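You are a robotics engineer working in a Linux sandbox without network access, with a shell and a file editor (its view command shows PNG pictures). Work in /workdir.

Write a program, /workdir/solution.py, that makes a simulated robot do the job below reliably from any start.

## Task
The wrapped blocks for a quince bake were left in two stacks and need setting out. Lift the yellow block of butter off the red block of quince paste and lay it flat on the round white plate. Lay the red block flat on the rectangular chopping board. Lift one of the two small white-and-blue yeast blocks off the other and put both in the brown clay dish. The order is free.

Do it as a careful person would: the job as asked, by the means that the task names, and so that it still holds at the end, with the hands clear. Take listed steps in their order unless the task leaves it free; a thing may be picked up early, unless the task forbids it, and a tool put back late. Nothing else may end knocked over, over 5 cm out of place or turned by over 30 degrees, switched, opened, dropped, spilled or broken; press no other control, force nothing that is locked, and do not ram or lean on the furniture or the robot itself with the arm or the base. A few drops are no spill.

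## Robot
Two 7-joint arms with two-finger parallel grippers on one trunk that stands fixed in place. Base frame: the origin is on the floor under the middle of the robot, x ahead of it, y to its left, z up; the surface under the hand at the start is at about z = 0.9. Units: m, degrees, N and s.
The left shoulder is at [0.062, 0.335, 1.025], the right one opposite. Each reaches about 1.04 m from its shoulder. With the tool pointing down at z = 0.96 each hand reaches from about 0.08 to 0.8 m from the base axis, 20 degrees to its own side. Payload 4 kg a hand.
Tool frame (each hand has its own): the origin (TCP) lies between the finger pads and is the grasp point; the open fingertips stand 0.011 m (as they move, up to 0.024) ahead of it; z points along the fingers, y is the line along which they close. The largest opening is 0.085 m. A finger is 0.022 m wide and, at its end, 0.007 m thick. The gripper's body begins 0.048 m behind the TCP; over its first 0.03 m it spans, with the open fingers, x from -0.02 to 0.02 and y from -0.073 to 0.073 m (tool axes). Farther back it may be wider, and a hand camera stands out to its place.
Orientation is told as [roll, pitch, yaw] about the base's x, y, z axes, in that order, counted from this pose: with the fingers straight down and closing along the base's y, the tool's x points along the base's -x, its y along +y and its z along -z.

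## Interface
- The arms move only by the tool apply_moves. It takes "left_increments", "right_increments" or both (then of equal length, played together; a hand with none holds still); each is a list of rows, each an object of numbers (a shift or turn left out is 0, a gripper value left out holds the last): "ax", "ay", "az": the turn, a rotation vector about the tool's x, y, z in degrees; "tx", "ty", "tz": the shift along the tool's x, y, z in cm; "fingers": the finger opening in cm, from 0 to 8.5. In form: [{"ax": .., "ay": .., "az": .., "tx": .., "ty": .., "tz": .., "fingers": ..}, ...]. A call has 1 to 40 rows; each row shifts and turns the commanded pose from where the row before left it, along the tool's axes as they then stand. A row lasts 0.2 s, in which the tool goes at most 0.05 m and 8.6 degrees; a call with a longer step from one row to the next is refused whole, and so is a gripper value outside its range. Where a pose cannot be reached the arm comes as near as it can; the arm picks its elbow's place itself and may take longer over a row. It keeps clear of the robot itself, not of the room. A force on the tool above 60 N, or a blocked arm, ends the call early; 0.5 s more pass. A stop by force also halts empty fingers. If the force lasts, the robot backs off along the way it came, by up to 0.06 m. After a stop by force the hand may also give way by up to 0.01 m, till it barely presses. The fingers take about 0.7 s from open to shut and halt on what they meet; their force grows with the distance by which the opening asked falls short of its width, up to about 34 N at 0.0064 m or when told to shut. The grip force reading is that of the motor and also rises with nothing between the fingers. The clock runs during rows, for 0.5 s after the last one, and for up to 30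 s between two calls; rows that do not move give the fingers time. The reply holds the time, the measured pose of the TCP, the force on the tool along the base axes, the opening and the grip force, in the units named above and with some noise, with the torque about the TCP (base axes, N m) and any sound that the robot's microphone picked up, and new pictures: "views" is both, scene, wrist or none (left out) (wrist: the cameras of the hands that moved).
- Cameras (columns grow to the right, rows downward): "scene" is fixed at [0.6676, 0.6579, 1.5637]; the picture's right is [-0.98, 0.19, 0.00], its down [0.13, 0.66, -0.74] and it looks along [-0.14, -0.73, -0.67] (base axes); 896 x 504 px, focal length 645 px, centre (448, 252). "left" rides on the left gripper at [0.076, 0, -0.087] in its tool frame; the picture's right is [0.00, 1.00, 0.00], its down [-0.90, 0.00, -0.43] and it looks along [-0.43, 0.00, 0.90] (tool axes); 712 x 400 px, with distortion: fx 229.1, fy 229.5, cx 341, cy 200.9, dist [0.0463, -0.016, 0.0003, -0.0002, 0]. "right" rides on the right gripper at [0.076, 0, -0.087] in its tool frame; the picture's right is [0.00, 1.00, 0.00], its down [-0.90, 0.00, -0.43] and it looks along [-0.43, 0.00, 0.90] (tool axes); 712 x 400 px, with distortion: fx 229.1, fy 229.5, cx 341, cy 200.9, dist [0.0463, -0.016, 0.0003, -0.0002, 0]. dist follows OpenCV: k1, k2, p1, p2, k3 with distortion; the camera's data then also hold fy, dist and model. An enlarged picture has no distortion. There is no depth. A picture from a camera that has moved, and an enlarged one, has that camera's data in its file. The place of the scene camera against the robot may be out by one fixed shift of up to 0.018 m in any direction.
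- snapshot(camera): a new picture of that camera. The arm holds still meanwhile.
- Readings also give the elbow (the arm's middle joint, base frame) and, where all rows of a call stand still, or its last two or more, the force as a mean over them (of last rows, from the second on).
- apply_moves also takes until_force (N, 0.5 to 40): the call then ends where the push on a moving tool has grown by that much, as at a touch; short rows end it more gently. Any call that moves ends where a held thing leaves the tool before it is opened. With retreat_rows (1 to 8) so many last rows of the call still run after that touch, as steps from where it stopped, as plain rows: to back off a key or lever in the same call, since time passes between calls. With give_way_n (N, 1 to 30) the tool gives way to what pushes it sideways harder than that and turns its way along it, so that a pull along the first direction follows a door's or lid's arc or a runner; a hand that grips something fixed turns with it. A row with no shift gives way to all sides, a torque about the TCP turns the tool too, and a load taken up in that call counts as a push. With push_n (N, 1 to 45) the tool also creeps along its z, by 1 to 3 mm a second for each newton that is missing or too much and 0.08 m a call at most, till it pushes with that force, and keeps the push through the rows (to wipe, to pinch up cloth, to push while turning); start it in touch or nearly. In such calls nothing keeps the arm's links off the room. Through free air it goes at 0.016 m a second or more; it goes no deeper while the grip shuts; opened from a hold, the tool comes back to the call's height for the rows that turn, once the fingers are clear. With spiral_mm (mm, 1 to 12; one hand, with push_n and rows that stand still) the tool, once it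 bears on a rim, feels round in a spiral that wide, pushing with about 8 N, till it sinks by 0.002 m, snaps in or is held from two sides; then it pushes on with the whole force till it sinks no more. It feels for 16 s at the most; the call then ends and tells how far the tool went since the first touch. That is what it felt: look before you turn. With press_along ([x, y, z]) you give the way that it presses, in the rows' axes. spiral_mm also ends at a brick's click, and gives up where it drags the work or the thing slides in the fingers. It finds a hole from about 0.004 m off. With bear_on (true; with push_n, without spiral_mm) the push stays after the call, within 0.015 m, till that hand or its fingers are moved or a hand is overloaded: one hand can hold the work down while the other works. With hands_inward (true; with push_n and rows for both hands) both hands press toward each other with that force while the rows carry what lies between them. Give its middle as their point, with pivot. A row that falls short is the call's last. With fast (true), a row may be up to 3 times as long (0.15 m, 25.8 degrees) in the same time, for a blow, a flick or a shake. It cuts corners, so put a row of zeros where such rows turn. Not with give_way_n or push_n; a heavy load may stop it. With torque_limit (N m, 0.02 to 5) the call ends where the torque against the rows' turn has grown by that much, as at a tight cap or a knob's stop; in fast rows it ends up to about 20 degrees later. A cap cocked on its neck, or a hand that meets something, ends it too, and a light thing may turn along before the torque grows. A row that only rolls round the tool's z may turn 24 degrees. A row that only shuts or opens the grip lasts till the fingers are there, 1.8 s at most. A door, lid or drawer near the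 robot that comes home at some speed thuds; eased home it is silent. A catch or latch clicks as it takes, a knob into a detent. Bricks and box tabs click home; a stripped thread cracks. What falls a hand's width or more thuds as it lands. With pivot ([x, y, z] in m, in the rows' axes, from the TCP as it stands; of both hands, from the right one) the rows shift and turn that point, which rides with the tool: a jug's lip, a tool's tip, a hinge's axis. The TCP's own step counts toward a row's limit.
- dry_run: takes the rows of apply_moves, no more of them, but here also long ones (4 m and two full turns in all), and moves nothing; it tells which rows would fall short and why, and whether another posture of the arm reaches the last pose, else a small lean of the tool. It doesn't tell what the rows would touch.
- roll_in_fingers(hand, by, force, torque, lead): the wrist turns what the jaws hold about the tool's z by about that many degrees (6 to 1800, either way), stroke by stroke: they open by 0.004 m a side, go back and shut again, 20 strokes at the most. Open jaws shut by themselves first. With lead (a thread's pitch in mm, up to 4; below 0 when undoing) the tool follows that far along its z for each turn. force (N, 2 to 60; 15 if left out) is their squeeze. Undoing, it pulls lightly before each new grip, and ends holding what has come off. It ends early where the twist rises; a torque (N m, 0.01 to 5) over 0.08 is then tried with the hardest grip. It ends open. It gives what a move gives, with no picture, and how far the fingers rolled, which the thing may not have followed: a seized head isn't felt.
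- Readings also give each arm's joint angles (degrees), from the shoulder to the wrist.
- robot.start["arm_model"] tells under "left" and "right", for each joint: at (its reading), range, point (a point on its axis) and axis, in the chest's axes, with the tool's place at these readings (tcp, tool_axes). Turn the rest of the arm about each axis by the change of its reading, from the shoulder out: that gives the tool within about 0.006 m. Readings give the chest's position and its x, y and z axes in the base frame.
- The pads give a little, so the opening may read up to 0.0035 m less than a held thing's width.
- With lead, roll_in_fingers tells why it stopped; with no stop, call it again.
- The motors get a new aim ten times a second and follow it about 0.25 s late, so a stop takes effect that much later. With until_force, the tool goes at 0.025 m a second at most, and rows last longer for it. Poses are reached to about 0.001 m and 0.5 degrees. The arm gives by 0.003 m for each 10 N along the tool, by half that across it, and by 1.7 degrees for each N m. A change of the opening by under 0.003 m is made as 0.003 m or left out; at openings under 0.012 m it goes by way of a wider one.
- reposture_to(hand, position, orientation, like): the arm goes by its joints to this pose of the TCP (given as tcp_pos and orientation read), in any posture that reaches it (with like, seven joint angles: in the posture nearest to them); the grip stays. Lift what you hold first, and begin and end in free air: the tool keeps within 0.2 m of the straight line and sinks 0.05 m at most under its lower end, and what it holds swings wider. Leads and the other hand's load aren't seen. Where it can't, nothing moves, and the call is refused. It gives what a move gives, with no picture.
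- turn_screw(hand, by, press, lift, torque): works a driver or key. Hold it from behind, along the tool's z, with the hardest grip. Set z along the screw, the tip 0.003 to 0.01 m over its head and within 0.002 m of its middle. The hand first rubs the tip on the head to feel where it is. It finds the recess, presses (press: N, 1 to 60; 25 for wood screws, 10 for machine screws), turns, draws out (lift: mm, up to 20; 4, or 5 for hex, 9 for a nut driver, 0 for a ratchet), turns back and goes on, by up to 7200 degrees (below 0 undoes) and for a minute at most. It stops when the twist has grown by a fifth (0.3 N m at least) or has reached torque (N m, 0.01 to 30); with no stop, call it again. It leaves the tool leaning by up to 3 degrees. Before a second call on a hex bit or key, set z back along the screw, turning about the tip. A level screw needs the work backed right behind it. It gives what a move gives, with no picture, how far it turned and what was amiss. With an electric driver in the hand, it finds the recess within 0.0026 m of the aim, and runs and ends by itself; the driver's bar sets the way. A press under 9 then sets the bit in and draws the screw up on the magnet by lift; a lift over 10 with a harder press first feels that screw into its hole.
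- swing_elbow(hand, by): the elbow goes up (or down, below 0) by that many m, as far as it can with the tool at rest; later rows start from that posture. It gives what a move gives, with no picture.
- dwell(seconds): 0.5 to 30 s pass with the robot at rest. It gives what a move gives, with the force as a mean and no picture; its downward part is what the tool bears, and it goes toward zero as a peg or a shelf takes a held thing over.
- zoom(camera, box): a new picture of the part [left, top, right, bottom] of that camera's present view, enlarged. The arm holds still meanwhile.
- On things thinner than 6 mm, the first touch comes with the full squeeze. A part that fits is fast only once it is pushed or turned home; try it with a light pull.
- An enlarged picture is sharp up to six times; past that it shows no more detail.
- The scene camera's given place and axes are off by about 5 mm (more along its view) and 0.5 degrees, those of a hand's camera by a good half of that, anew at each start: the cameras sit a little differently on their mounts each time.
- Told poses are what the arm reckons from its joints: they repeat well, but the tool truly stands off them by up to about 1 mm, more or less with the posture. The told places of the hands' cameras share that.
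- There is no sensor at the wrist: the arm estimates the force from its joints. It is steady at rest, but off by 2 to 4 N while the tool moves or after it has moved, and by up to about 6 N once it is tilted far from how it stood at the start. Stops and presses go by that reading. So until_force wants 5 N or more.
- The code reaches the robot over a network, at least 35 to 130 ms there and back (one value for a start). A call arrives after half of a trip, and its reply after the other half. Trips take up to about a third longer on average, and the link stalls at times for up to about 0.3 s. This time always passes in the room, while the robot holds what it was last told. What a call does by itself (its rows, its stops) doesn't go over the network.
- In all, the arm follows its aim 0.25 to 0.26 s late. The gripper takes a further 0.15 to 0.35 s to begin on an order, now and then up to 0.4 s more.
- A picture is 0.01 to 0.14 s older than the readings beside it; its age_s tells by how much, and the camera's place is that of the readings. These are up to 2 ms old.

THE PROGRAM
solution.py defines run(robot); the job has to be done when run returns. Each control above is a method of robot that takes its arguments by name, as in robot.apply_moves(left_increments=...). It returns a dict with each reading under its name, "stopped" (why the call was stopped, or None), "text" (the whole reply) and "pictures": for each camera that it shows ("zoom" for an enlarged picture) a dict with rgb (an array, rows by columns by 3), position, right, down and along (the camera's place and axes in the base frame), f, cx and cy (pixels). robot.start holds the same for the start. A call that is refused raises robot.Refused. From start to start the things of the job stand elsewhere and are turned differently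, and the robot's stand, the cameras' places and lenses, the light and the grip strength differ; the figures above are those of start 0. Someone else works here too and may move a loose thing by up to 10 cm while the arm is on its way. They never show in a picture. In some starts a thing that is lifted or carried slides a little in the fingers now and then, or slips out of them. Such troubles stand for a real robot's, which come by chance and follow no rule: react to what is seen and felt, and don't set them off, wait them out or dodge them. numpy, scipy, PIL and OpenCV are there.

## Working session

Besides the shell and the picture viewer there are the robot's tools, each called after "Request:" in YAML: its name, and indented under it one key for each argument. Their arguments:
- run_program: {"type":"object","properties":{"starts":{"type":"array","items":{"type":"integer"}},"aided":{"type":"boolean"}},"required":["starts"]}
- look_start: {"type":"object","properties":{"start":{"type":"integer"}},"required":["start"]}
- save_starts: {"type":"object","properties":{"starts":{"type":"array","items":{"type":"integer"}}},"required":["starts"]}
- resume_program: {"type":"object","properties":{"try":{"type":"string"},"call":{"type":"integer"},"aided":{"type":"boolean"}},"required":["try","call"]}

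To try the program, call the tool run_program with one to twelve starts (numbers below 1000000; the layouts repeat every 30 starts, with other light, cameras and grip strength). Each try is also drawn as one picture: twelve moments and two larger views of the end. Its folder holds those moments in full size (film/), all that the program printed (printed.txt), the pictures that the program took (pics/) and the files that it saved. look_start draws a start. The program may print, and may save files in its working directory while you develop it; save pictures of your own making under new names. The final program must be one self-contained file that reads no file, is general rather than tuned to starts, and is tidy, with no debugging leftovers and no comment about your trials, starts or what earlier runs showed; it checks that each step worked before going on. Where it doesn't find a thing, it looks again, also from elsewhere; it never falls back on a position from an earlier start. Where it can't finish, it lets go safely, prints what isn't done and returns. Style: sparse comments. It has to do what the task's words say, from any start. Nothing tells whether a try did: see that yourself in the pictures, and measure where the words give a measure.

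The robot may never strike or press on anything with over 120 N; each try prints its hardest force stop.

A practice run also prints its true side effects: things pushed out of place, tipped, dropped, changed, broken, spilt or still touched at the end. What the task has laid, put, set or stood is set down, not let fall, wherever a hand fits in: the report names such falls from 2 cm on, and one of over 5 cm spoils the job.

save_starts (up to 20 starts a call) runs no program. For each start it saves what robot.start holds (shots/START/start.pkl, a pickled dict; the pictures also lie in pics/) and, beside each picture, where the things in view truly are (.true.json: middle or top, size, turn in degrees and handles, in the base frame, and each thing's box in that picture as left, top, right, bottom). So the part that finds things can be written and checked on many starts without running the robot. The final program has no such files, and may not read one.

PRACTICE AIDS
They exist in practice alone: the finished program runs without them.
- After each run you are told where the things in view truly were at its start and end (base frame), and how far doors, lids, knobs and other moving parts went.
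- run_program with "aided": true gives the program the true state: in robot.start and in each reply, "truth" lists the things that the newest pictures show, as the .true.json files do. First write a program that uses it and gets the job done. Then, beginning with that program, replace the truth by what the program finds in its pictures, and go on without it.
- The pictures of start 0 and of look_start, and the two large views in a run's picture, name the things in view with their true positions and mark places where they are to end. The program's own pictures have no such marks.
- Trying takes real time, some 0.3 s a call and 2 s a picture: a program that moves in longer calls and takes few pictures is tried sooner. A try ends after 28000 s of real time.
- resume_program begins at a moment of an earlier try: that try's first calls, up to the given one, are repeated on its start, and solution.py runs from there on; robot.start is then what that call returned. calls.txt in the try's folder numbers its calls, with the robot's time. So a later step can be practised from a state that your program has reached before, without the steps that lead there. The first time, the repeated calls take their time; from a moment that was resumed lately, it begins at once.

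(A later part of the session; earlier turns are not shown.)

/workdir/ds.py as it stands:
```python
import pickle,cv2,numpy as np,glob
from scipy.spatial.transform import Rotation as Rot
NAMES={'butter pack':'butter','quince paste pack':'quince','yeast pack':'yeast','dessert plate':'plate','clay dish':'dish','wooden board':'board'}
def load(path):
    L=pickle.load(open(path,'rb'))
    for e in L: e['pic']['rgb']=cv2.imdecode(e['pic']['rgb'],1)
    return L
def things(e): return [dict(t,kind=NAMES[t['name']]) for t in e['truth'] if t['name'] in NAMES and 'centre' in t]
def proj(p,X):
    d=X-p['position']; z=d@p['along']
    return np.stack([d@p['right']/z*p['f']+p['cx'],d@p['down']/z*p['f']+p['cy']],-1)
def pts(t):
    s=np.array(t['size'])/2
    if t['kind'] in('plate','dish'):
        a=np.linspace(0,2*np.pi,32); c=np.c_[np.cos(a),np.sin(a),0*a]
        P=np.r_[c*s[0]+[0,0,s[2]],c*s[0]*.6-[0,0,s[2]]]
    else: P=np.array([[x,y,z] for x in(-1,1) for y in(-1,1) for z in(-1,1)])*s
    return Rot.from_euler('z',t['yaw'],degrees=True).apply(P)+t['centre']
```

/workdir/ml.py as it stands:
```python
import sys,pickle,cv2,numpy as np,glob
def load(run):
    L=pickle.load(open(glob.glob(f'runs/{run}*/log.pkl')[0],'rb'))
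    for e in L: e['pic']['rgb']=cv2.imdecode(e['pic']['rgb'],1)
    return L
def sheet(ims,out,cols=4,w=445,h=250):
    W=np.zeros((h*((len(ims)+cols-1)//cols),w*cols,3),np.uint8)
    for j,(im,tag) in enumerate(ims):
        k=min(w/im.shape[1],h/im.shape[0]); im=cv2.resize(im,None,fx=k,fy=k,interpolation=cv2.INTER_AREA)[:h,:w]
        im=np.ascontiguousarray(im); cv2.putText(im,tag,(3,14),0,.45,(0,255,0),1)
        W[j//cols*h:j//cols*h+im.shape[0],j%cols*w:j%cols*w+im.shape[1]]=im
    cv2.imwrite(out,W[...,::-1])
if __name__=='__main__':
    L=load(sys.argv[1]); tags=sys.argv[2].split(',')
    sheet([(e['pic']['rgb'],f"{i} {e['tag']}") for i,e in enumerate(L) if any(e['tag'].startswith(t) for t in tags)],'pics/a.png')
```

```bash
cd /workdir && cat src/c_arm.py src/d_plan.py src/z_debug.py; cat sh.py; cat ev2.py | head -60; ls runs | tail -20
```

```text
# ---------------------------------------------------------------- arms

DOWN = np.diag([1.0, -1.0, -1.0])
UNTURNED = np.diag([-1.0, 1.0, -1.0])
FULL_OPENING = 0.085
SAFE_HEIGHT = 1.035
UPPER_ARM, FOREARM, WRIST_TO_TCP = 0.421, 0.314, 0.31
CAMERA_LEAN = 25
EASY_JOINTS = [0, 5, 0, 60, 0, 97, 10]


class Trouble(Exception):
    """A step did not work out; the block has to be looked at afresh."""


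class DeadEnd(Trouble):
    """A trouble that trying again seldom mends."""


def tried(action, *arguments, **options):
    """Do something whose failure must not keep the next step from being done."""
    try:
        action(*arguments, **options)
    except Trouble as trouble:
        print(trouble)


def attitude(heading, lean, roll=0.0):
    """Tool axes with the camera on the side of heading and the fingers leaning that way."""
    return Rotation.from_euler("ZYX", [heading, -lean, roll], degrees=True).as_matrix() @ DOWN


def angles_of(rot, near):
    """Heading (within half a turn of near), lean and roll of these tool axes."""
    lean, roll = np.degrees([np.arcsin(np.clip(rot[2, 0], -1, 1)), np.arctan2(-rot[2, 1], -rot[2, 2])])
    return np.array([near + wrap(bearing(rot[:, 0]) - near), lean, roll])


def backed(pos, rot, distance):
    return pos - rot[:, 2] * distance, rot


def raised(pos, rot, height):
    """The pose drawn back along the fingers till the TCP is at least that high."""
    return backed(pos, rot, max(0.0, height - pos[2]) / max(-rot[2, 2], 0.5))


class Arm:
    def __init__(self, robot, side):
        self.robot, self.side = robot, side
        self.sign = 1 if side == "left" else -1
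        self.shoulder = np.array([0.062, 0.335 * self.sign, 1.025])
        self.rest = np.array([0.465, 0.35 * self.sign, 1.32]), attitude(-10 * self.sign, 23)
        self.read(robot.start)
        self.lens = robot.start["pictures"][side]
        self.trim = 0.0
        self.hampered = False
        self.eye = self.rot.T @ (self.lens["position"] - self.pos)
        self.eye_axes = np.array([self.lens[k] for k in ("right", "down", "along")]) @ self.rot

    def read(self, reply):
        self.pos = np.array(reply[self.side + "_tcp_pos"])
        self.rot = Rotation.from_euler("xyz", reply[self.side + "_orientation"], degrees=True).as_matrix() @ UNTURNED
        joints = reply[self.side + "_joint angles"]
        self.angles = angles_of(self.rot, bearing(self.pos - self.shoulder) - self.sign * joints[6])
        self.winding = max(abs(joints[0]), abs(joints[2]))
        self.opening = reply[self.side + "_gripper_width"]
        self.squeeze = reply[self.side + "_gripper_force"]

    def strain(self, pos, rot):
        """Zero for an easy pose, more near the arm's limits, infinite beyond them."""
        to_wrist = pos - WRIST_TO_TCP * rot[:, 2] - self.shoulder
        span = np.linalg.norm(to_wrist)
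        twist = abs(wrap(bearing(rot[:, 0]) - bearing(to_wrist)))
        if not 0.29 < span < 0.718 or twist > 140:
            return np.inf
        droop = np.arccos((span ** 2 + FOREARM ** 2 - UPPER_ARM ** 2) / (2 * span * FOREARM))
        slope = np.arcsin(to_wrist[2] / span) - droop
        forearm = toward(bearing(to_wrist)) * np.cos(slope) + UP * np.sin(slope)
        bend = np.degrees(np.arccos(np.clip(forearm @ rot[:, 2], -1, 1)))
        if bend > 110:
            return np.inf
        return 2 * ramp(span, 0.66, 0.718) ** 2 + ramp(twist, 20, 140) + ramp(bend, 25, 5)

    def effort(self, pos, rot):
        """The strain of working at a pose: there, lifting from it and drawing back."""
        poses = (pos, rot), (pos + 0.07 * UP, rot), raised(pos, rot, SAFE_HEIGHT)
        return max(self.strain(*pose) for pose in poses)

    def call(self, control, **arguments):
        try:
            return control(**arguments)
        except self.robot.Refused as refusal:
            raise Trouble(refusal) from refusal

    def play(self, rows, **options):
        for first in range(0, len(rows), 40):
            reply = self.call(self.robot.apply_moves, **{self.side + "_increments": rows[first:first + 40]}, **options)
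            self.read(reply)
            if reply["stopped"]:
                return reply["stopped"]
        return None

    def move(self, way, step=0.04, touch=None):
        """Go through the poses. With touch (N), stop at a contact and tell whether there was one."""
        rows, pos, angles = [], self.pos, self.angles
        for goal, rot in way:
            shift, swing = goal - pos, angles_of(rot, bearing(goal - self.shoulder)) - angles
            count = int(np.ceil(max(np.linalg.norm(shift) / step, abs(swing).sum() / 8, 1)))
            for i in range(count):
                before, after = (attitude(*(angles + swing * k / count)) for k in (i, i + 1))
                spin = Rotation.from_matrix(before.T @ after).as_rotvec(degrees=True)
                values = [*(before.T @ shift * 100 / count), *spin]
                rows.append(dict(zip(("tx", "ty", "tz", "ax", "ay", "az"), map(float, values))))
            pos, angles = goal, angles + swing
        stopped = self.play(rows, **({"until_force": touch} if touch else {}))
        if stopped and "left the tool" in stopped:
            raise Trouble("it has slipped out")
        if stopped and touch:
            return True
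        if stopped or np.linalg.norm(self.pos - pos) > 0.008 or abs(self.angles - angles).max() > 5:
            self.hampered = True
            raise Trouble(stopped or f"the {self.side} arm fell short")
        return False

    def travel(self, pos, rot):
        """Go to a pose by way of a height that clears all the blocks."""
        way = [(pos, rot)]
        if pos[2] < SAFE_HEIGHT - 0.002:
            way.insert(0, raised(pos, rot, SAFE_HEIGHT))
        if self.pos[2] < SAFE_HEIGHT - 0.002:
            way.insert(0, raised(self.pos, self.rot, SAFE_HEIGHT))
        self.move(way)

    def is_parked(self):
        return np.linalg.norm(self.pos - self.rest[0]) < 0.01 and abs(self.rot - self.rest[1]).max() < 0.05

    def park(self):
        """Go to rest, and into an easy posture if the arm was hampered or its shoulder has drifted."""
        if not self.is_parked():
            tried(self.travel, *self.rest)
            if self.hampered or self.winding > 45:
                tried(self.unwind)
        if not self.is_parked():
            raise Trouble(f"the {self.side} arm does not get out of the way")

    def unwind(self):
        pos, rot = self.rest
        orientation = Rotation.from_matrix(rot @ UNTURNED).as_euler("xyz", degrees=True)
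        self.read(self.call(self.robot.reposture_to, hand=self.side, position=pos.tolist(),
                            orientation=orientation.tolist(), like=EASY_JOINTS))
        self.hampered = False

    def set_fingers(self, *openings):
        self.play([{"fingers": float(100 * np.clip(opening, 0, FULL_OPENING))} for opening in openings])

    def grasp(self, width, force):
        """Close on a block in small stages till the grip has that force, or the block begins to give."""
        for overlap in (0.004, 0.005, 0.006, 0.007):
            self.set_fingers(width + 0.004, width - overlap)
            if self.squeeze > force or self.opening < width - 0.0022:
                break
        if abs(self.opening - width) > 0.005 or self.squeeze < 5:
            raise Trouble("the fingers did not close on it")

    def hover(self, eye):
        """Bring the camera as near to that place as the arm reaches, looking down."""
        if self.hampered or self.winding > 125:
            self.park()
        heading = bearing(eye - self.shoulder)
        rot = attitude(heading, CAMERA_LEAN)
        pos = eye - rot @ self.eye
        while apart(pos, self.shoulder) > 0.5 and self.strain(pos, rot) > 1:
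            pos = pos - 0.01 * toward(heading)
        self.travel(pos, rot)

    def look(self, point, radius):
        """An enlarged picture of what lies within radius of the point."""
        height, width = self.lens["rgb"].shape[:2]
        local = self.eye_axes @ (self.rot.T @ (point - self.pos) - self.eye)
        scale = self.lens["f"] / max(local[2], 0.05)
        half = min(radius * scale / height, 0.5) * np.array([width, height])
        middle = np.clip(local[:2] * scale + [self.lens["cx"], self.lens["cy"]], half, [width, height] - half)
        box = [int(v) for v in (*(middle - half), *(middle + half))]
        picture = self.call(self.robot.zoom, camera=self.side, box=box)["pictures"]["zoom"]
        return View(picture, self.pos, self.rot, self.opening, self.trim)


# ---------------------------------------------------------------- planning

CARRY_CLEARANCE = 0.035
HEIGHT_DOUBT = 0.013
STACKED_AT = {"butter": SIZE["quince"][2], "yeast": SIZE["yeast"][2]}


@dataclass
class Grip:
    pos: np.ndarray
    rot: np.ndarray
    width: float
    opening: float = FULL_OPENING


@lru_cache(maxsize=64)
def hand_points(opening):
    boxes = hand_boxes(opening)
    return np.vstack([lattice(low, high, 0.008 if high[2] > -0.03 else 0.02) for low, high in boxes])


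def clearance(points, others):
    return min([points[:, 2].min() - COUNTER] + [thing.gap(points).min() for thing in others])


def hand_clearance(pos, rot, width, opening, others):
    """The least room round the hand on its way in or out, and with the fingers shut."""
    states = [(width, 0.0)] + [(opening, back) for back in (0.0, 0.015, 0.03, 0.05)]
    points = np.vstack([hand_points(round(gape, 3)) - UP * back for gape, back in states])
    return clearance(pos + points @ rot.T, [t for t in others if apart(t.pos, pos) < 0.32])


def floor_of(thing):
    """The height at which something rests on or in the thing."""
    return COUNTER + PROFILE[thing.kind][1][1] if thing.kind in PROFILE else thing.top


def distance_outside(thing, point):
    """How far the point lies outside the thing's footprint, below zero within it."""
    footprint = cv2.convexHull(thing.hull()[:, :2].astype(np.float32))
    return -cv2.pointPolygonTest(footprint, (float(point[0]), float(point[1])), True)


def height_over_support(block, others):
    """How far the block's underside is above what may bear it."""
    floors = [floor_of(t) for t in others if distance_outside(t, block.pos) < 0]
    floors.append(COUNTER + STACKED_AT.get(block.kind, 0))
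    return block.bottom - max([COUNTER] + [floor for floor in floors if floor < block.bottom + HEIGHT_DOUBT])


def is_stacked(block):
    height = STACKED_AT.get(block.kind, np.inf)
    return block.tilt < 1 and abs(block.bottom - COUNTER - height) < HEIGHT_DOUBT


def oddness(block, others):
    """How unlikely it is that a block lies so: leaning, on end or borne by nothing."""
    if block.tilt > 1:
        return 0.06 if any(t.gap(block.hull()).min() < 0.008 for t in others) else 0.25
    return 0.04 * (block.upright_axis != 2) + 0.12 * (abs(height_over_support(block, others)) > HEIGHT_DOUBT)


def lies_in(block, place):
    """Whether the block rests wholly on or in the place, and flat where that is asked."""
    if abs(block.bottom - floor_of(place)) > HEIGHT_DOUBT:
        return False
    if place.kind == "dish":
        return apart(block.pos, place.pos) < 0.045
    if block.tilt > 9:
        return False
    if place.kind == "plate":
        return apart(block.pos, place.pos) < 0.009
    return all(distance_outside(place, corner) < -0.01 for corner in block.hull()[::13])


def grips(block):
    """Ways to take the block from above, each with a cost."""
    k, up = block.upright_axis, block.up
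    height = block.size[k]
    closing = [j for j in range(3) if j != k and block.size[j] < 0.075]
    leans = (25, 35, 45, 12, 0, 52) if block.tilt > 45 else (25, 35, 45, 12, 0)
    for j, sign, lean, shallower, off_middle in itertools.product(
            closing, (1, -1), leans, (0, 0.006, 0.012), (0, -0.007, 0.007, -0.013, 0.013)):
        width, across = block.size[j], sign * block.rot[:, j]
        ahead = np.cross(up, across)
        cos, sin, _ = toward(lean)
        tip = fingertip_lead(width) * cos + 0.011 * sin
        rise = max(tip + 0.005 - height / 2, height / 2 - 0.034 * cos + 0.02 * sin) + shallower
        pos = block.pos + rise * up + (off_middle - 0.5 * rise * sin / cos) * ahead
        rot = np.column_stack([ahead, across, -up]) @ turn((0, 1, 0), lean)
        _, true_lean, roll = angles_of(rot, 0)
        if rise < height / 2 + 0.004 and -45 < true_lean < 60 and abs(roll) < 40:
            cost = (abs(lean - CAMERA_LEAN) + abs(true_lean - CAMERA_LEAN)) / 50 + 40 * (width - min(block.size))
            yield cost + 100 * shallower + 200 * abs(off_middle), Grip(pos, rot, width)


def spots(place, others):
    """Where a block may be set down on the place: cost, position and the hand's heading."""
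    if place.kind == "plate":
        return [(0.0, place.pos, heading) for heading in range(-150, 180, 15)]
    if place.kind == "board":
        square = bearing(place.rot[:, 0])
        return [(15 * nearer + (0.6 if off % 90 else 0), place.pos - [nearer, 0, 0], square + off)
                for nearer in (0, 0.012, 0.024) for off in range(0, 360, 15)]
    mates = [t for t in others if t.kind == "yeast" and apart(t.pos, place.pos) < 0.07]
    found = []
    for side, radius in itertools.product(range(0, 360, 10), (0.02, 0.023, 0.026, 0.029) if mates else (0.023,)):
        pos = place.pos + radius * toward(side)
        room = 0.056 - np.hypot(radius + 0.019, 0.016)
        for mate in mates:
            rim = lattice((-0.02, -0.019, 0), (0.02, 0.019, 0), 0.007) @ turn(UP, side).T
            room = min(room, mate.gap(rim + [*pos[:2], mate.pos[2]]).min())
        if room > 0.002:
            costs = {180: 0.0, 0: 0.3, 90: 0.8, 270: 0.8} if mates else {0: 0.0, 180: 0.3}
            found += [(cost - 400 * room, pos, side + off) for off, cost in costs.items()]
    return found


def set_downs(arm, block, pos, rot, place, others):
    """Hand poses, each with a cost, that rest a block held so flat on its place."""
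    up = rot.T @ block.up
    level = attitude(0, np.degrees(np.arctan2(up[0], -up[2])))
    local = (block.hull() - pos) @ rot
    for cost, spot, heading in spots(place, others):
        new_rot = turn(UP, heading) @ level
        hull = local @ new_rot.T
        new_pos = np.append(spot[:2] - hull[:, :2].mean(0), floor_of(place) - hull[:, 2].min())
        cost += arm.effort(new_pos, new_rot)
        if cost < np.inf:
            yield cost, new_pos, new_rot


def best_set_down(arm, block, pos, rot, width, place, others):
    """The cheapest set-down with room for the hand: cost, position and axes, or None."""
    for cost, new_pos, new_rot in sorted(set_downs(arm, block, pos, rot, place, others), key=lambda s: s[0])[:80]:
        if hand_clearance(new_pos, new_rot, width, width + 0.01, others) > 0.001:
            return cost, new_pos, new_rot
    return None


def best_grip(arm, block, place, others):
    """The easiest grip with which this arm can both take the block and set it down, or None."""
    options = [(cost + arm.effort(grip.pos, grip.rot), grip) for cost, grip in grips(block)]
    workable = []
    for cost, grip in sorted(options, key=lambda o: o[0]):
        if cost == np.inf or len(workable) == 4:
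            break
        for opening in (grip.width + 0.03, grip.width + 0.02, grip.width + 0.009):
            grip.opening = min(opening, FULL_OPENING)
            room = hand_clearance(grip.pos, grip.rot, grip.width, grip.opening, others)
            if room > 0.004:
                break
        set_down = room > 0.0005 and best_set_down(arm, block, grip.pos, grip.rot, grip.width, place, others)
        if set_down:
            workable.append((cost + set_down[0] + 2 * ramp(room, 0.004, 0), grip))
    return min(workable, key=lambda w: w[0])[1] if workable else None


def carry_way(arm, block, pos, rot, others):
    """Poses that take the held block to above pos, low but clear of things even if it slides down."""
    hang = max(arm.pos[2] - block.bottom, 0.025) + CARRY_CLEARANCE
    swing = angles_of(rot, bearing(pos - arm.shoulder)) - arm.angles
    way = []
    for share in np.linspace(0, 1, int(apart(pos, arm.pos) / 0.03) + 2):
        point = arm.pos + share * (pos - arm.pos)
        point[2] = hang + max([COUNTER] + [t.top for t in others if distance_outside(t, point) < 0.09])
        way.append((point, attitude(*(arm.angles + share * swing))))
    return way


# ================= development logging only
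import pickle, time, builtins, traceback
LOG, PICS, TRUTH = [], [], {}
_N = {'butter pack':'butter','quince paste pack':'quince','yeast pack':'yeast','dessert plate':'plate','clay dish':'dish','wooden board':'board'}
def _log(*a): LOG.append(' '.join(map(str,a)))
def print(*a):
    _log('!!',*a); builtins.print(' '.join(map(str,a))[:110])
def _fmt(t):
    if t is None: return 'None'
    s=f"{t.kind} {t.pos.round(4)} up{t.upright_axis} tilt{t.tilt:.0f} yaw{bearing(t.rot[:,1]):.0f} m{t.match:.2f}"
    c=TRUTH.get(t.kind)
    if c:
        b=min(c,key=lambda u:np.linalg.norm(t.pos-u['centre'])); s+=f" | err {((t.pos-b['centre'])*1000).round(1)} true yaw{b['yaw']:.0f} tilt{b['tilt']}"
    return s
class _Robot:
    def __init__(s,r): s.r=r; s.start=r.start; s.Refused=r.Refused; s.last=r.start
    def apply_moves(s,**k):
        r=s.last=s.r.apply_moves(**k); h='left' if 'left_increments' in k else 'right'
        extra=[l[:150] for l in r['text'].split('\n') if not l.startswith(('left_','right_','chest','clock','stopped','left joints','right joints'))]
        _log('   mv',h[0],len(k[h+'_increments']),k.get('until_force',''),'t',r['clock'],r[h+'_tcp_pos'],r[h+'_orientation'],'w',r[h+'_gripper_width'],r[h+'_gripper_force'],'F',r[h+'_ft_force'],'elb',r[h+'_elbow'],'j',[round(x) for x in r[h+'_joint angles']],(r['stopped'] or '')[:70],extra or '')
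        return r
    def reposture_to(s,**k):
        h=k['hand']; b=s.last[h+'_joint angles']
        r=s.last=s.r.reposture_to(**k); _log('   repost',h,b,'->',r[h+'_joint angles'],r['clock'],r[h+'_tcp_pos'],r['stopped']); return r
    def zoom(s,**k):
        r=s.r.zoom(**k); p=dict(r['pictures']['zoom']); p['rgb']=cv2.imencode('.png',p['rgb'])[1]
        by={}
        for t in r.get('truth',[]):
            if t['name'] in _N and 'centre' in t: by.setdefault(_N[t['name']],[]).append(t)
        TRUTH.update(by)
        who=[f.name for f in traceback.extract_stack() if f.name in('survey','leads','locate','seen_by','check_load','remember')][-1:]
        _log('   pic',len(PICS),who,k['box'])
        PICS.append(dict(tag=(who+['x'])[0]+':'+k['camera'],cam='zoom',pic=p,truth=r.get('truth',[]),r={a:b for a,b in s.last.items() if a not in('pictures','truth','text','arm_model')}))
        return r
_pat=View.patterns
def _p(self,patches):
    r=_pat(self,patches); _p.last=r; return r
View.patterns=_p
_w=Load.watch
def _u(self,view):
    _w(self,view); l=_p.last@self.pattern; g=lattice((-0.004, -0.004), (0.004, 0.032), 0.001)
    _log('   in-hand best %.2f at'%l.max(),(g[l.argmax()]*1000).round(),'unslid %.2f'%l[np.hypot(*g.T)<.003].max())
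Load.watch=_u
def _trace(method):
    f=getattr(Job,method)
    def g(self,*a,**k):
        names=[x for x in a if isinstance(x,str)] or ([self.load.name] if self.load else []); t0=time.process_time()
        if method in('pick','put','set_out'): _log('>>',method,names)
        r=f(self,*a,**k)
        if method=='survey':
            for n,t in [*self.things.items(),*self.glimpsed.items()]: _log('  survey',n,_fmt(t))
        elif method=='candidates':
            for t in r[:3]: _log('     cand',_fmt(t))
            _log('     cpu %.2f'%(time.process_time()-t0))
        elif method not in('pick','put','set_out'): _log('  ',method,r if method=='refit' else '',_fmt(self.things.get(names[0])),['trim']+[round(float(x.trim)*1000,1) for x in self.arms] if method=='seen_by' else '')
        return r
    setattr(Job,method,g)
for _m in('survey','candidates','locate','refit','seen_by','check_load','pick','put','set_out'): _trace(_m)
_run=run
def run(robot):
    try: _run(_Robot(robot))
    finally:
        pickle.dump(PICS,open('log.pkl','wb')); open('log.txt','w').write('\n'.join(LOG))
"""python3 sh.py run i,j,k [kind]: pictures with true outlines, and the colour map"""
import sys
from ev import *
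import ml
L=ds.load(glob.glob(f'runs/{sys.argv[1]}/log.pkl')[0]); ims=[]
for i in map(int,sys.argv[2].split(',')):
    e=L[i]; v=mkview(e); T=truth(e)
    if len(sys.argv)>3:
        k=sys.argv[3]; ims+=[(draw(v,[t for t in T if t.kind==k]),f'{i} {e["tag"]}'),(np.repeat((v.colours[k]*255).astype(np.uint8)[...,None],3,2),k)]
    else: ims.append((draw(v,[]),f'{i} {e["tag"]}'))
ml.sheet(ims,'pics/a.png',*((2,712,400) if len(ims)<=6 else (3,534,300)))
"""python3 ev2.py glob [variant]: locate pairs and survey views against the truth"""
import sys
from ev import *
exec(open('src/a_head.py').read()+open('src/b_vision.py').read()+open('src/c_arm.py').read()+open('src/d_plan.py').read()+open('src/e_job.py').read())
if len(sys.argv)>3: exec(open(sys.argv[3]).read())
def mk(e):
    h=e['tag'].split(':')[1]; r=e['r']
    R=Rotation.from_euler('xyz',r[h+'_orientation'],degrees=True).as_matrix()@np.diag([-1.,1,-1])
    return View(e['pic'],np.array(r[h+'_tcp_pos']),R,r[h+'_gripper_width'],0.)
def tr(e): return [(Thing(t['kind'],np.array(t['centre']),turn(UP,t['yaw']),SIZE[t['kind']]),t['tilt']) for t in ds.things(e)]
stats={}
def job(T,skip):
    j=Job.__new__(Job); j.things={}; j.hints={}
    for t in T:
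        if t is skip or (t.kind=='yeast'==skip.kind and apart(t.pos,skip.pos)<.015): continue
        j.things[t.kind if t.kind!='yeast' else 'second yeast']=t
    return j
def score(tag,f,i,t,found):
    if not found: print(f,i,tag,t.kind,'NONE'); return
    b=found[0]
    d=(b.pos-t.pos)*1000; rest=max([x.match for x in found if apart(x.pos,b.pos)>.045]+[0])
    stats.setdefault((tag,t.kind),[]).append([np.hypot(*d[:2]),abs(d[2]),b.match,rest])
    if np.hypot(*d[:2])>(6 if tag=='locate' else 25) or b.match<(.78 if tag=='locate' else .55) or rest>b.match-.1 or (tag=='locate' and (b.tilt>1 or b.upright_axis!=2)):
        print(f,i,tag,t.kind,d.round(1),'m%.2f'%b.match,'rest%.2f'%rest,'up',b.upright_axis,'tilt%.0f'%b.tilt)
for f in sorted(sum([glob.glob(f'runs/{g}/log.pkl') for g in sys.argv[1].split(',')],[])):
    L=ds.load(f); f=f[5:-8]; i=0; n=0
    while i<len(L)-1:
        e=L[i]
        if e['tag'].startswith('locate') and 'l' in sys.argv[2]:
            n+=1
            if 'start15' in f and 2<n<14: i+=2; continue
            V=[mk(e),mk(L[i+1])]; TT=tr(L[i+1]); T=[t for t,_ in TT]
            c=V[1].eye+V[1].axes[2]*.2
            B=[(t,tl) for t,tl in TT if t.kind in PLACE_OF]
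            if B:
                t,tl=min(B,key=lambda b:apart(b[0].pos,c)-b[0].pos[2]*.5)
                moved=min([apart(t.pos,u.pos) for u,_ in tr(e)]+[1])>.003
                if tl<3 and apart(t.pos,c)<.04 and not moved:
                    score('locate',f,i,t,job(T,t).candidates('first yeast' if t.kind=='yeast' else t.kind,V,t.pos,.18,posed))
            i+=2; continue
        if i==0 and 's' in sys.argv[2]:
            V=[mk(e),mk(L[1])]; T=[t for t,_ in tr(e)+tr(L[1])]
            for k in('plate','board','dish','butter','yeast'):
                t=max([t for t in T if t.kind==k],key=lambda t:t.pos[2],default=None)
                if t is None: print(f,k,'no truth'); continue
                j=job([],t)
                F=sorted([x for v in V for x in j.candidates('first yeast' if k=='yeast' else k,[v],WORK_MIDDLE,WORK_SPAN)[:4]],key=lambda x:-x.match-.1*lies_flat(x))
                score('survey',f,i,t,F)
        i+=1
np.set_printoptions(suppress=True,precision=2,linewidth=200)
for k,s in sorted(stats.items()): s=np.array(s); print(k,len(s),'mean',s.mean(0),'max',s.max(0),'minmatch',s[:,2].min().round(2))
021_start130
021_start133
021_start137
021_start138
022_start150
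022_start153
022_start157
023_start20
023_start21
023_start22
023_start23
023_start24
023_start25
023_start26
023_start27
023_start28
023_start29
024_start23
024_start25
024_start28
```

```bash
cd /workdir && cat ev.py | head -40; grep -v "cpu\|   mv \|cand" runs/024_start23/log.txt | cut -c1-150 | sed -n 25,70p
```

```text
import sys,time
exec(open('src/a_head.py').read()+open('src/b_vision.py').read())
import ds,glob
def mkview(e):
    h=e['tag'].split(':')[1]; r=e['r']
    R=Rotation.from_euler('xyz',r[h+'_orientation'],degrees=True).as_matrix()@np.diag([-1.,1,-1])
    return View(e['pic'],np.array(r[h+'_tcp_pos']),R,r[h+'_gripper_width'],0.)
def truth(e): return [Thing(t['kind'],np.array(t['centre']),turn(UP,t['yaw']),SIZE[t['kind']]) for t in ds.things(e)]
def draw(v,things):
    im=(v.rgb*255*(.6+.4*v.visible([])[...,None])).astype(np.uint8)
    for t in things:
        for p in v.project(v.outline(t)[0])[0]: cv2.circle(im,(int(p[0]),int(p[1])),2,(255,0,255),-1)
    return im
if __name__=='__main__':
  bad=[];stats={}
  for f in sorted(glob.glob('runs/00[45]*/log.pkl')):
    if 'start11' in f: continue
    L=ds.load(f)
    for i,e in enumerate(L):
        tag=e['tag']
        if not tag.startswith(tuple(sys.argv[1].split(','))) or ':' not in tag: continue
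        v=mkview(e); T=truth(e); h=tag.split(':')[1]; tcp=np.array(e['r'][h+'_tcp_pos'])
        if tag.startswith('survey'): kinds=['butter','quince','plate','board'] if h=='left' else ['yeast','dish']
        elif tag.startswith('over'): kinds=[min([t for t in T if t.kind not in PLACE_OF],key=lambda t:apart(t.pos,tcp)).kind]
        else: kinds=[min([t for t in T if t.kind in PLACE_OF],key=lambda t:apart(t.pos,v.eye)-t.pos[2]*.2).kind]
        for k in kinds:
            c=[t for t in T if t.kind==k]
            if not c: continue
            t=min(c,key=lambda t:apart(t.pos,v.eye)-t.pos[2]*.2)
            others=[o for o in T if o is not t and not(o.kind=='yeast' and k=='yeast' and apart(o.pos,t.pos)<.01)]
            t0=time.time()
            G=guesses(k,[v],(.62,.05) if tag.startswith('survey') else v.eye,.6 if tag.startswith('survey') else .2,others)
            F=[fit(g,[v],LEVEL if k in PLACE_OF else SLIDING,others) for g in G]
            if not F: print(f,i,tag,k,'NONE'); continue
            b=max(F,key=lambda x:x.match); rest=[x.match for x in F if apart(x.pos,b.pos)>.03]
            d=(b.pos-t.pos)*1000; d[2]=(b.top-t.top)*1000
            dy=(bearing(b.rot[:,0] if b.upright_axis!=0 else b.rot[:,1])-bearing(t.rot[:,0])+45)%90-45 if k not in PROFILE else 0
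            stats.setdefault((tag.split(':')[0],k),[]).append([*d,dy,b.match,max(rest+[0]),time.time()-t0])
            if np.hypot(*d[:2])>6 or b.match<.7 or max(rest+[0])>b.match-.15: print(f[5:16],i,tag,k,d.round(1),round(dy),round(b.match,2),round(max(rest+[0]),2),b.size,b.upright_axis); bad.append((draw(v,[b]),f'{f[5:16]} {i} {k} {b.match:.2f}'))
  np.set_printoptions(suppress=True,precision=2,linewidth=200)
   in-hand best 0.80 at [1. 0.] unslid 0.80
   refit True plate [0.6068 0.2886 0.9075] up2 tilt0 yaw88 m0.97 | err [-0.2  0.6 -2.5] true yaw57 tilt0 
   check_load  butter [0.6068 0.2895 0.9332] up2 tilt0 yaw-105 m0.99 | err [-0.2 -0.5  5.2] true yaw-15 tilt1 
   pic 9 ['locate'] [104, 13, 494, 233]
   pic 10 ['locate'] [146, 73, 536, 292]
   refit True plate [0.6062 0.2903 0.9075] up2 tilt0 yaw88 m0.97 | err [-0.8  2.3 -2.5] true yaw57 tilt0 
   locate  butter [0.6067 0.291  0.929 ] up2 tilt0 yaw-105 m0.97 | err [-0.3  1.   2. ] true yaw-15 tilt3 
>> set_out ['quince']
   pic 11 ['locate'] [192, 19, 572, 233]
   pic 12 ['locate'] [149, 75, 531, 290]
   locate  quince [ 0.4699 -0.0084  0.925 ] up2 tilt0 yaw90 m0.93 | err [-0.1  1.6  0. ] true yaw0 tilt0 
>> pick ['quince']
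   pic 13 ['seen_by'] [130, 93, 549, 328]
   seen_by  quince [ 0.4693 -0.0083  0.925 ] up2 tilt0 yaw90 m0.98 | err [-0.7  1.7  0. ] true yaw0 tilt0 ['trim', 0.9, 0.0]
   pic 14 ['seen_by'] [32, 55, 644, 400]
   seen_by  quince [ 0.4701 -0.0085  0.925 ] up2 tilt0 yaw90 m0.91 | err [0.1 1.5 0. ] true yaw0 tilt0 ['trim', 0.3, 0.0]
   pic 15 ['remember'] [0, 0, 712, 400]
>> put ['quince']
   pic 16 ['check_load'] [0, 0, 712, 400]
   in-hand best 0.89 at [0. 1.] unslid 0.89
   refit True board [0.7517 0.0148 0.9085] up2 tilt0 yaw-102 m0.99 | err [-0.3  1.8 -0.5] true yaw168 tilt0 
   check_load  quince [0.7386 0.0171 0.9751] up2 tilt0 yaw77 m0.91 | err [-0.4 -0.9  2.1] true yaw-12 tilt0 
   pic 17 ['check_load'] [0, 0, 712, 400]
   in-hand best 0.90 at [0. 1.] unslid 0.90
   refit True board [0.7515 0.0144 0.9085] up2 tilt0 yaw-102 m1.00 | err [-0.5  1.4 -0.5] true yaw168 tilt0 
   check_load  quince [0.7395 0.0144 0.9449] up2 tilt0 yaw78 m0.91 | err [-0.5 -0.6  1.9] true yaw-12 tilt0 
   pic 18 ['locate'] [190, 17, 571, 231]
   pic 19 ['locate'] [150, 76, 531, 290]
   refit True board [0.7516 0.0147 0.9085] up2 tilt0 yaw-102 m0.99 | err [-0.4  1.7 -0.5] true yaw168 tilt0 
   locate  quince [0.7399 0.0167 0.942 ] up2 tilt0 yaw-102 m0.87 | err [-0.1  1.7 -1. ] true yaw-12 tilt0 
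>> set_out ['first yeast']
   pic 20 ['locate'] [194, 19, 573, 232]
   repost right [103.9, -2.8, 110.4, 58.5, -4.1, 98.4, 15.8] -> [107.3, -2.3, 114.8, 58.5, -5.0, 98.6, 16.4] 90.4 [0.4648, -0.3497, 1.3203] None
   pic 21 ['locate'] [149, 77, 528, 289]
   locate  yeast [ 0.4691 -0.1711  0.9525] up2 tilt0 yaw180 m0.93 | err [-0.9 -1.1  0.5] true yaw-90 tilt0 
>> pick ['first yeast']
   pic 22 ['seen_by'] [122, 95, 560, 341]
   seen_by  yeast [ 0.4689 -0.1697  0.9525] up2 tilt0 yaw179 m0.84 | err [-1.1  0.3  0.5] true yaw-90 tilt0 ['trim', 0.3, -1.7]
   pic 23 ['seen_by'] [62, 85, 622, 400]
!! first yeast: it is not where it was
   pic 24 ['locate'] [188, 13, 582, 235]
   repost right [120.5, -2.3, 129.5, 58.3, -5.8, 98.5, 17.0] -> [103.1, -1.6, 111.7, 59.1, -5.9, 98.1, 16.9] 109.8 [0.4644, -0.3494, 1.3199] None
   pic 25 ['locate'] [143, 70, 537, 291]
   locate  yeast [ 0.4688 -0.1709  0.9525] up2 tilt0 yaw180 m0.94 | err [-1.2 -0.9  0.5] true yaw-90 tilt0 
>> pick ['first yeast']
   pic 26 ['seen_by'] [121, 96, 558, 341]
```

```bash
cd /workdir && python3 sh.py 024_start23 22,23 yeast
```

```text
(no output)
```

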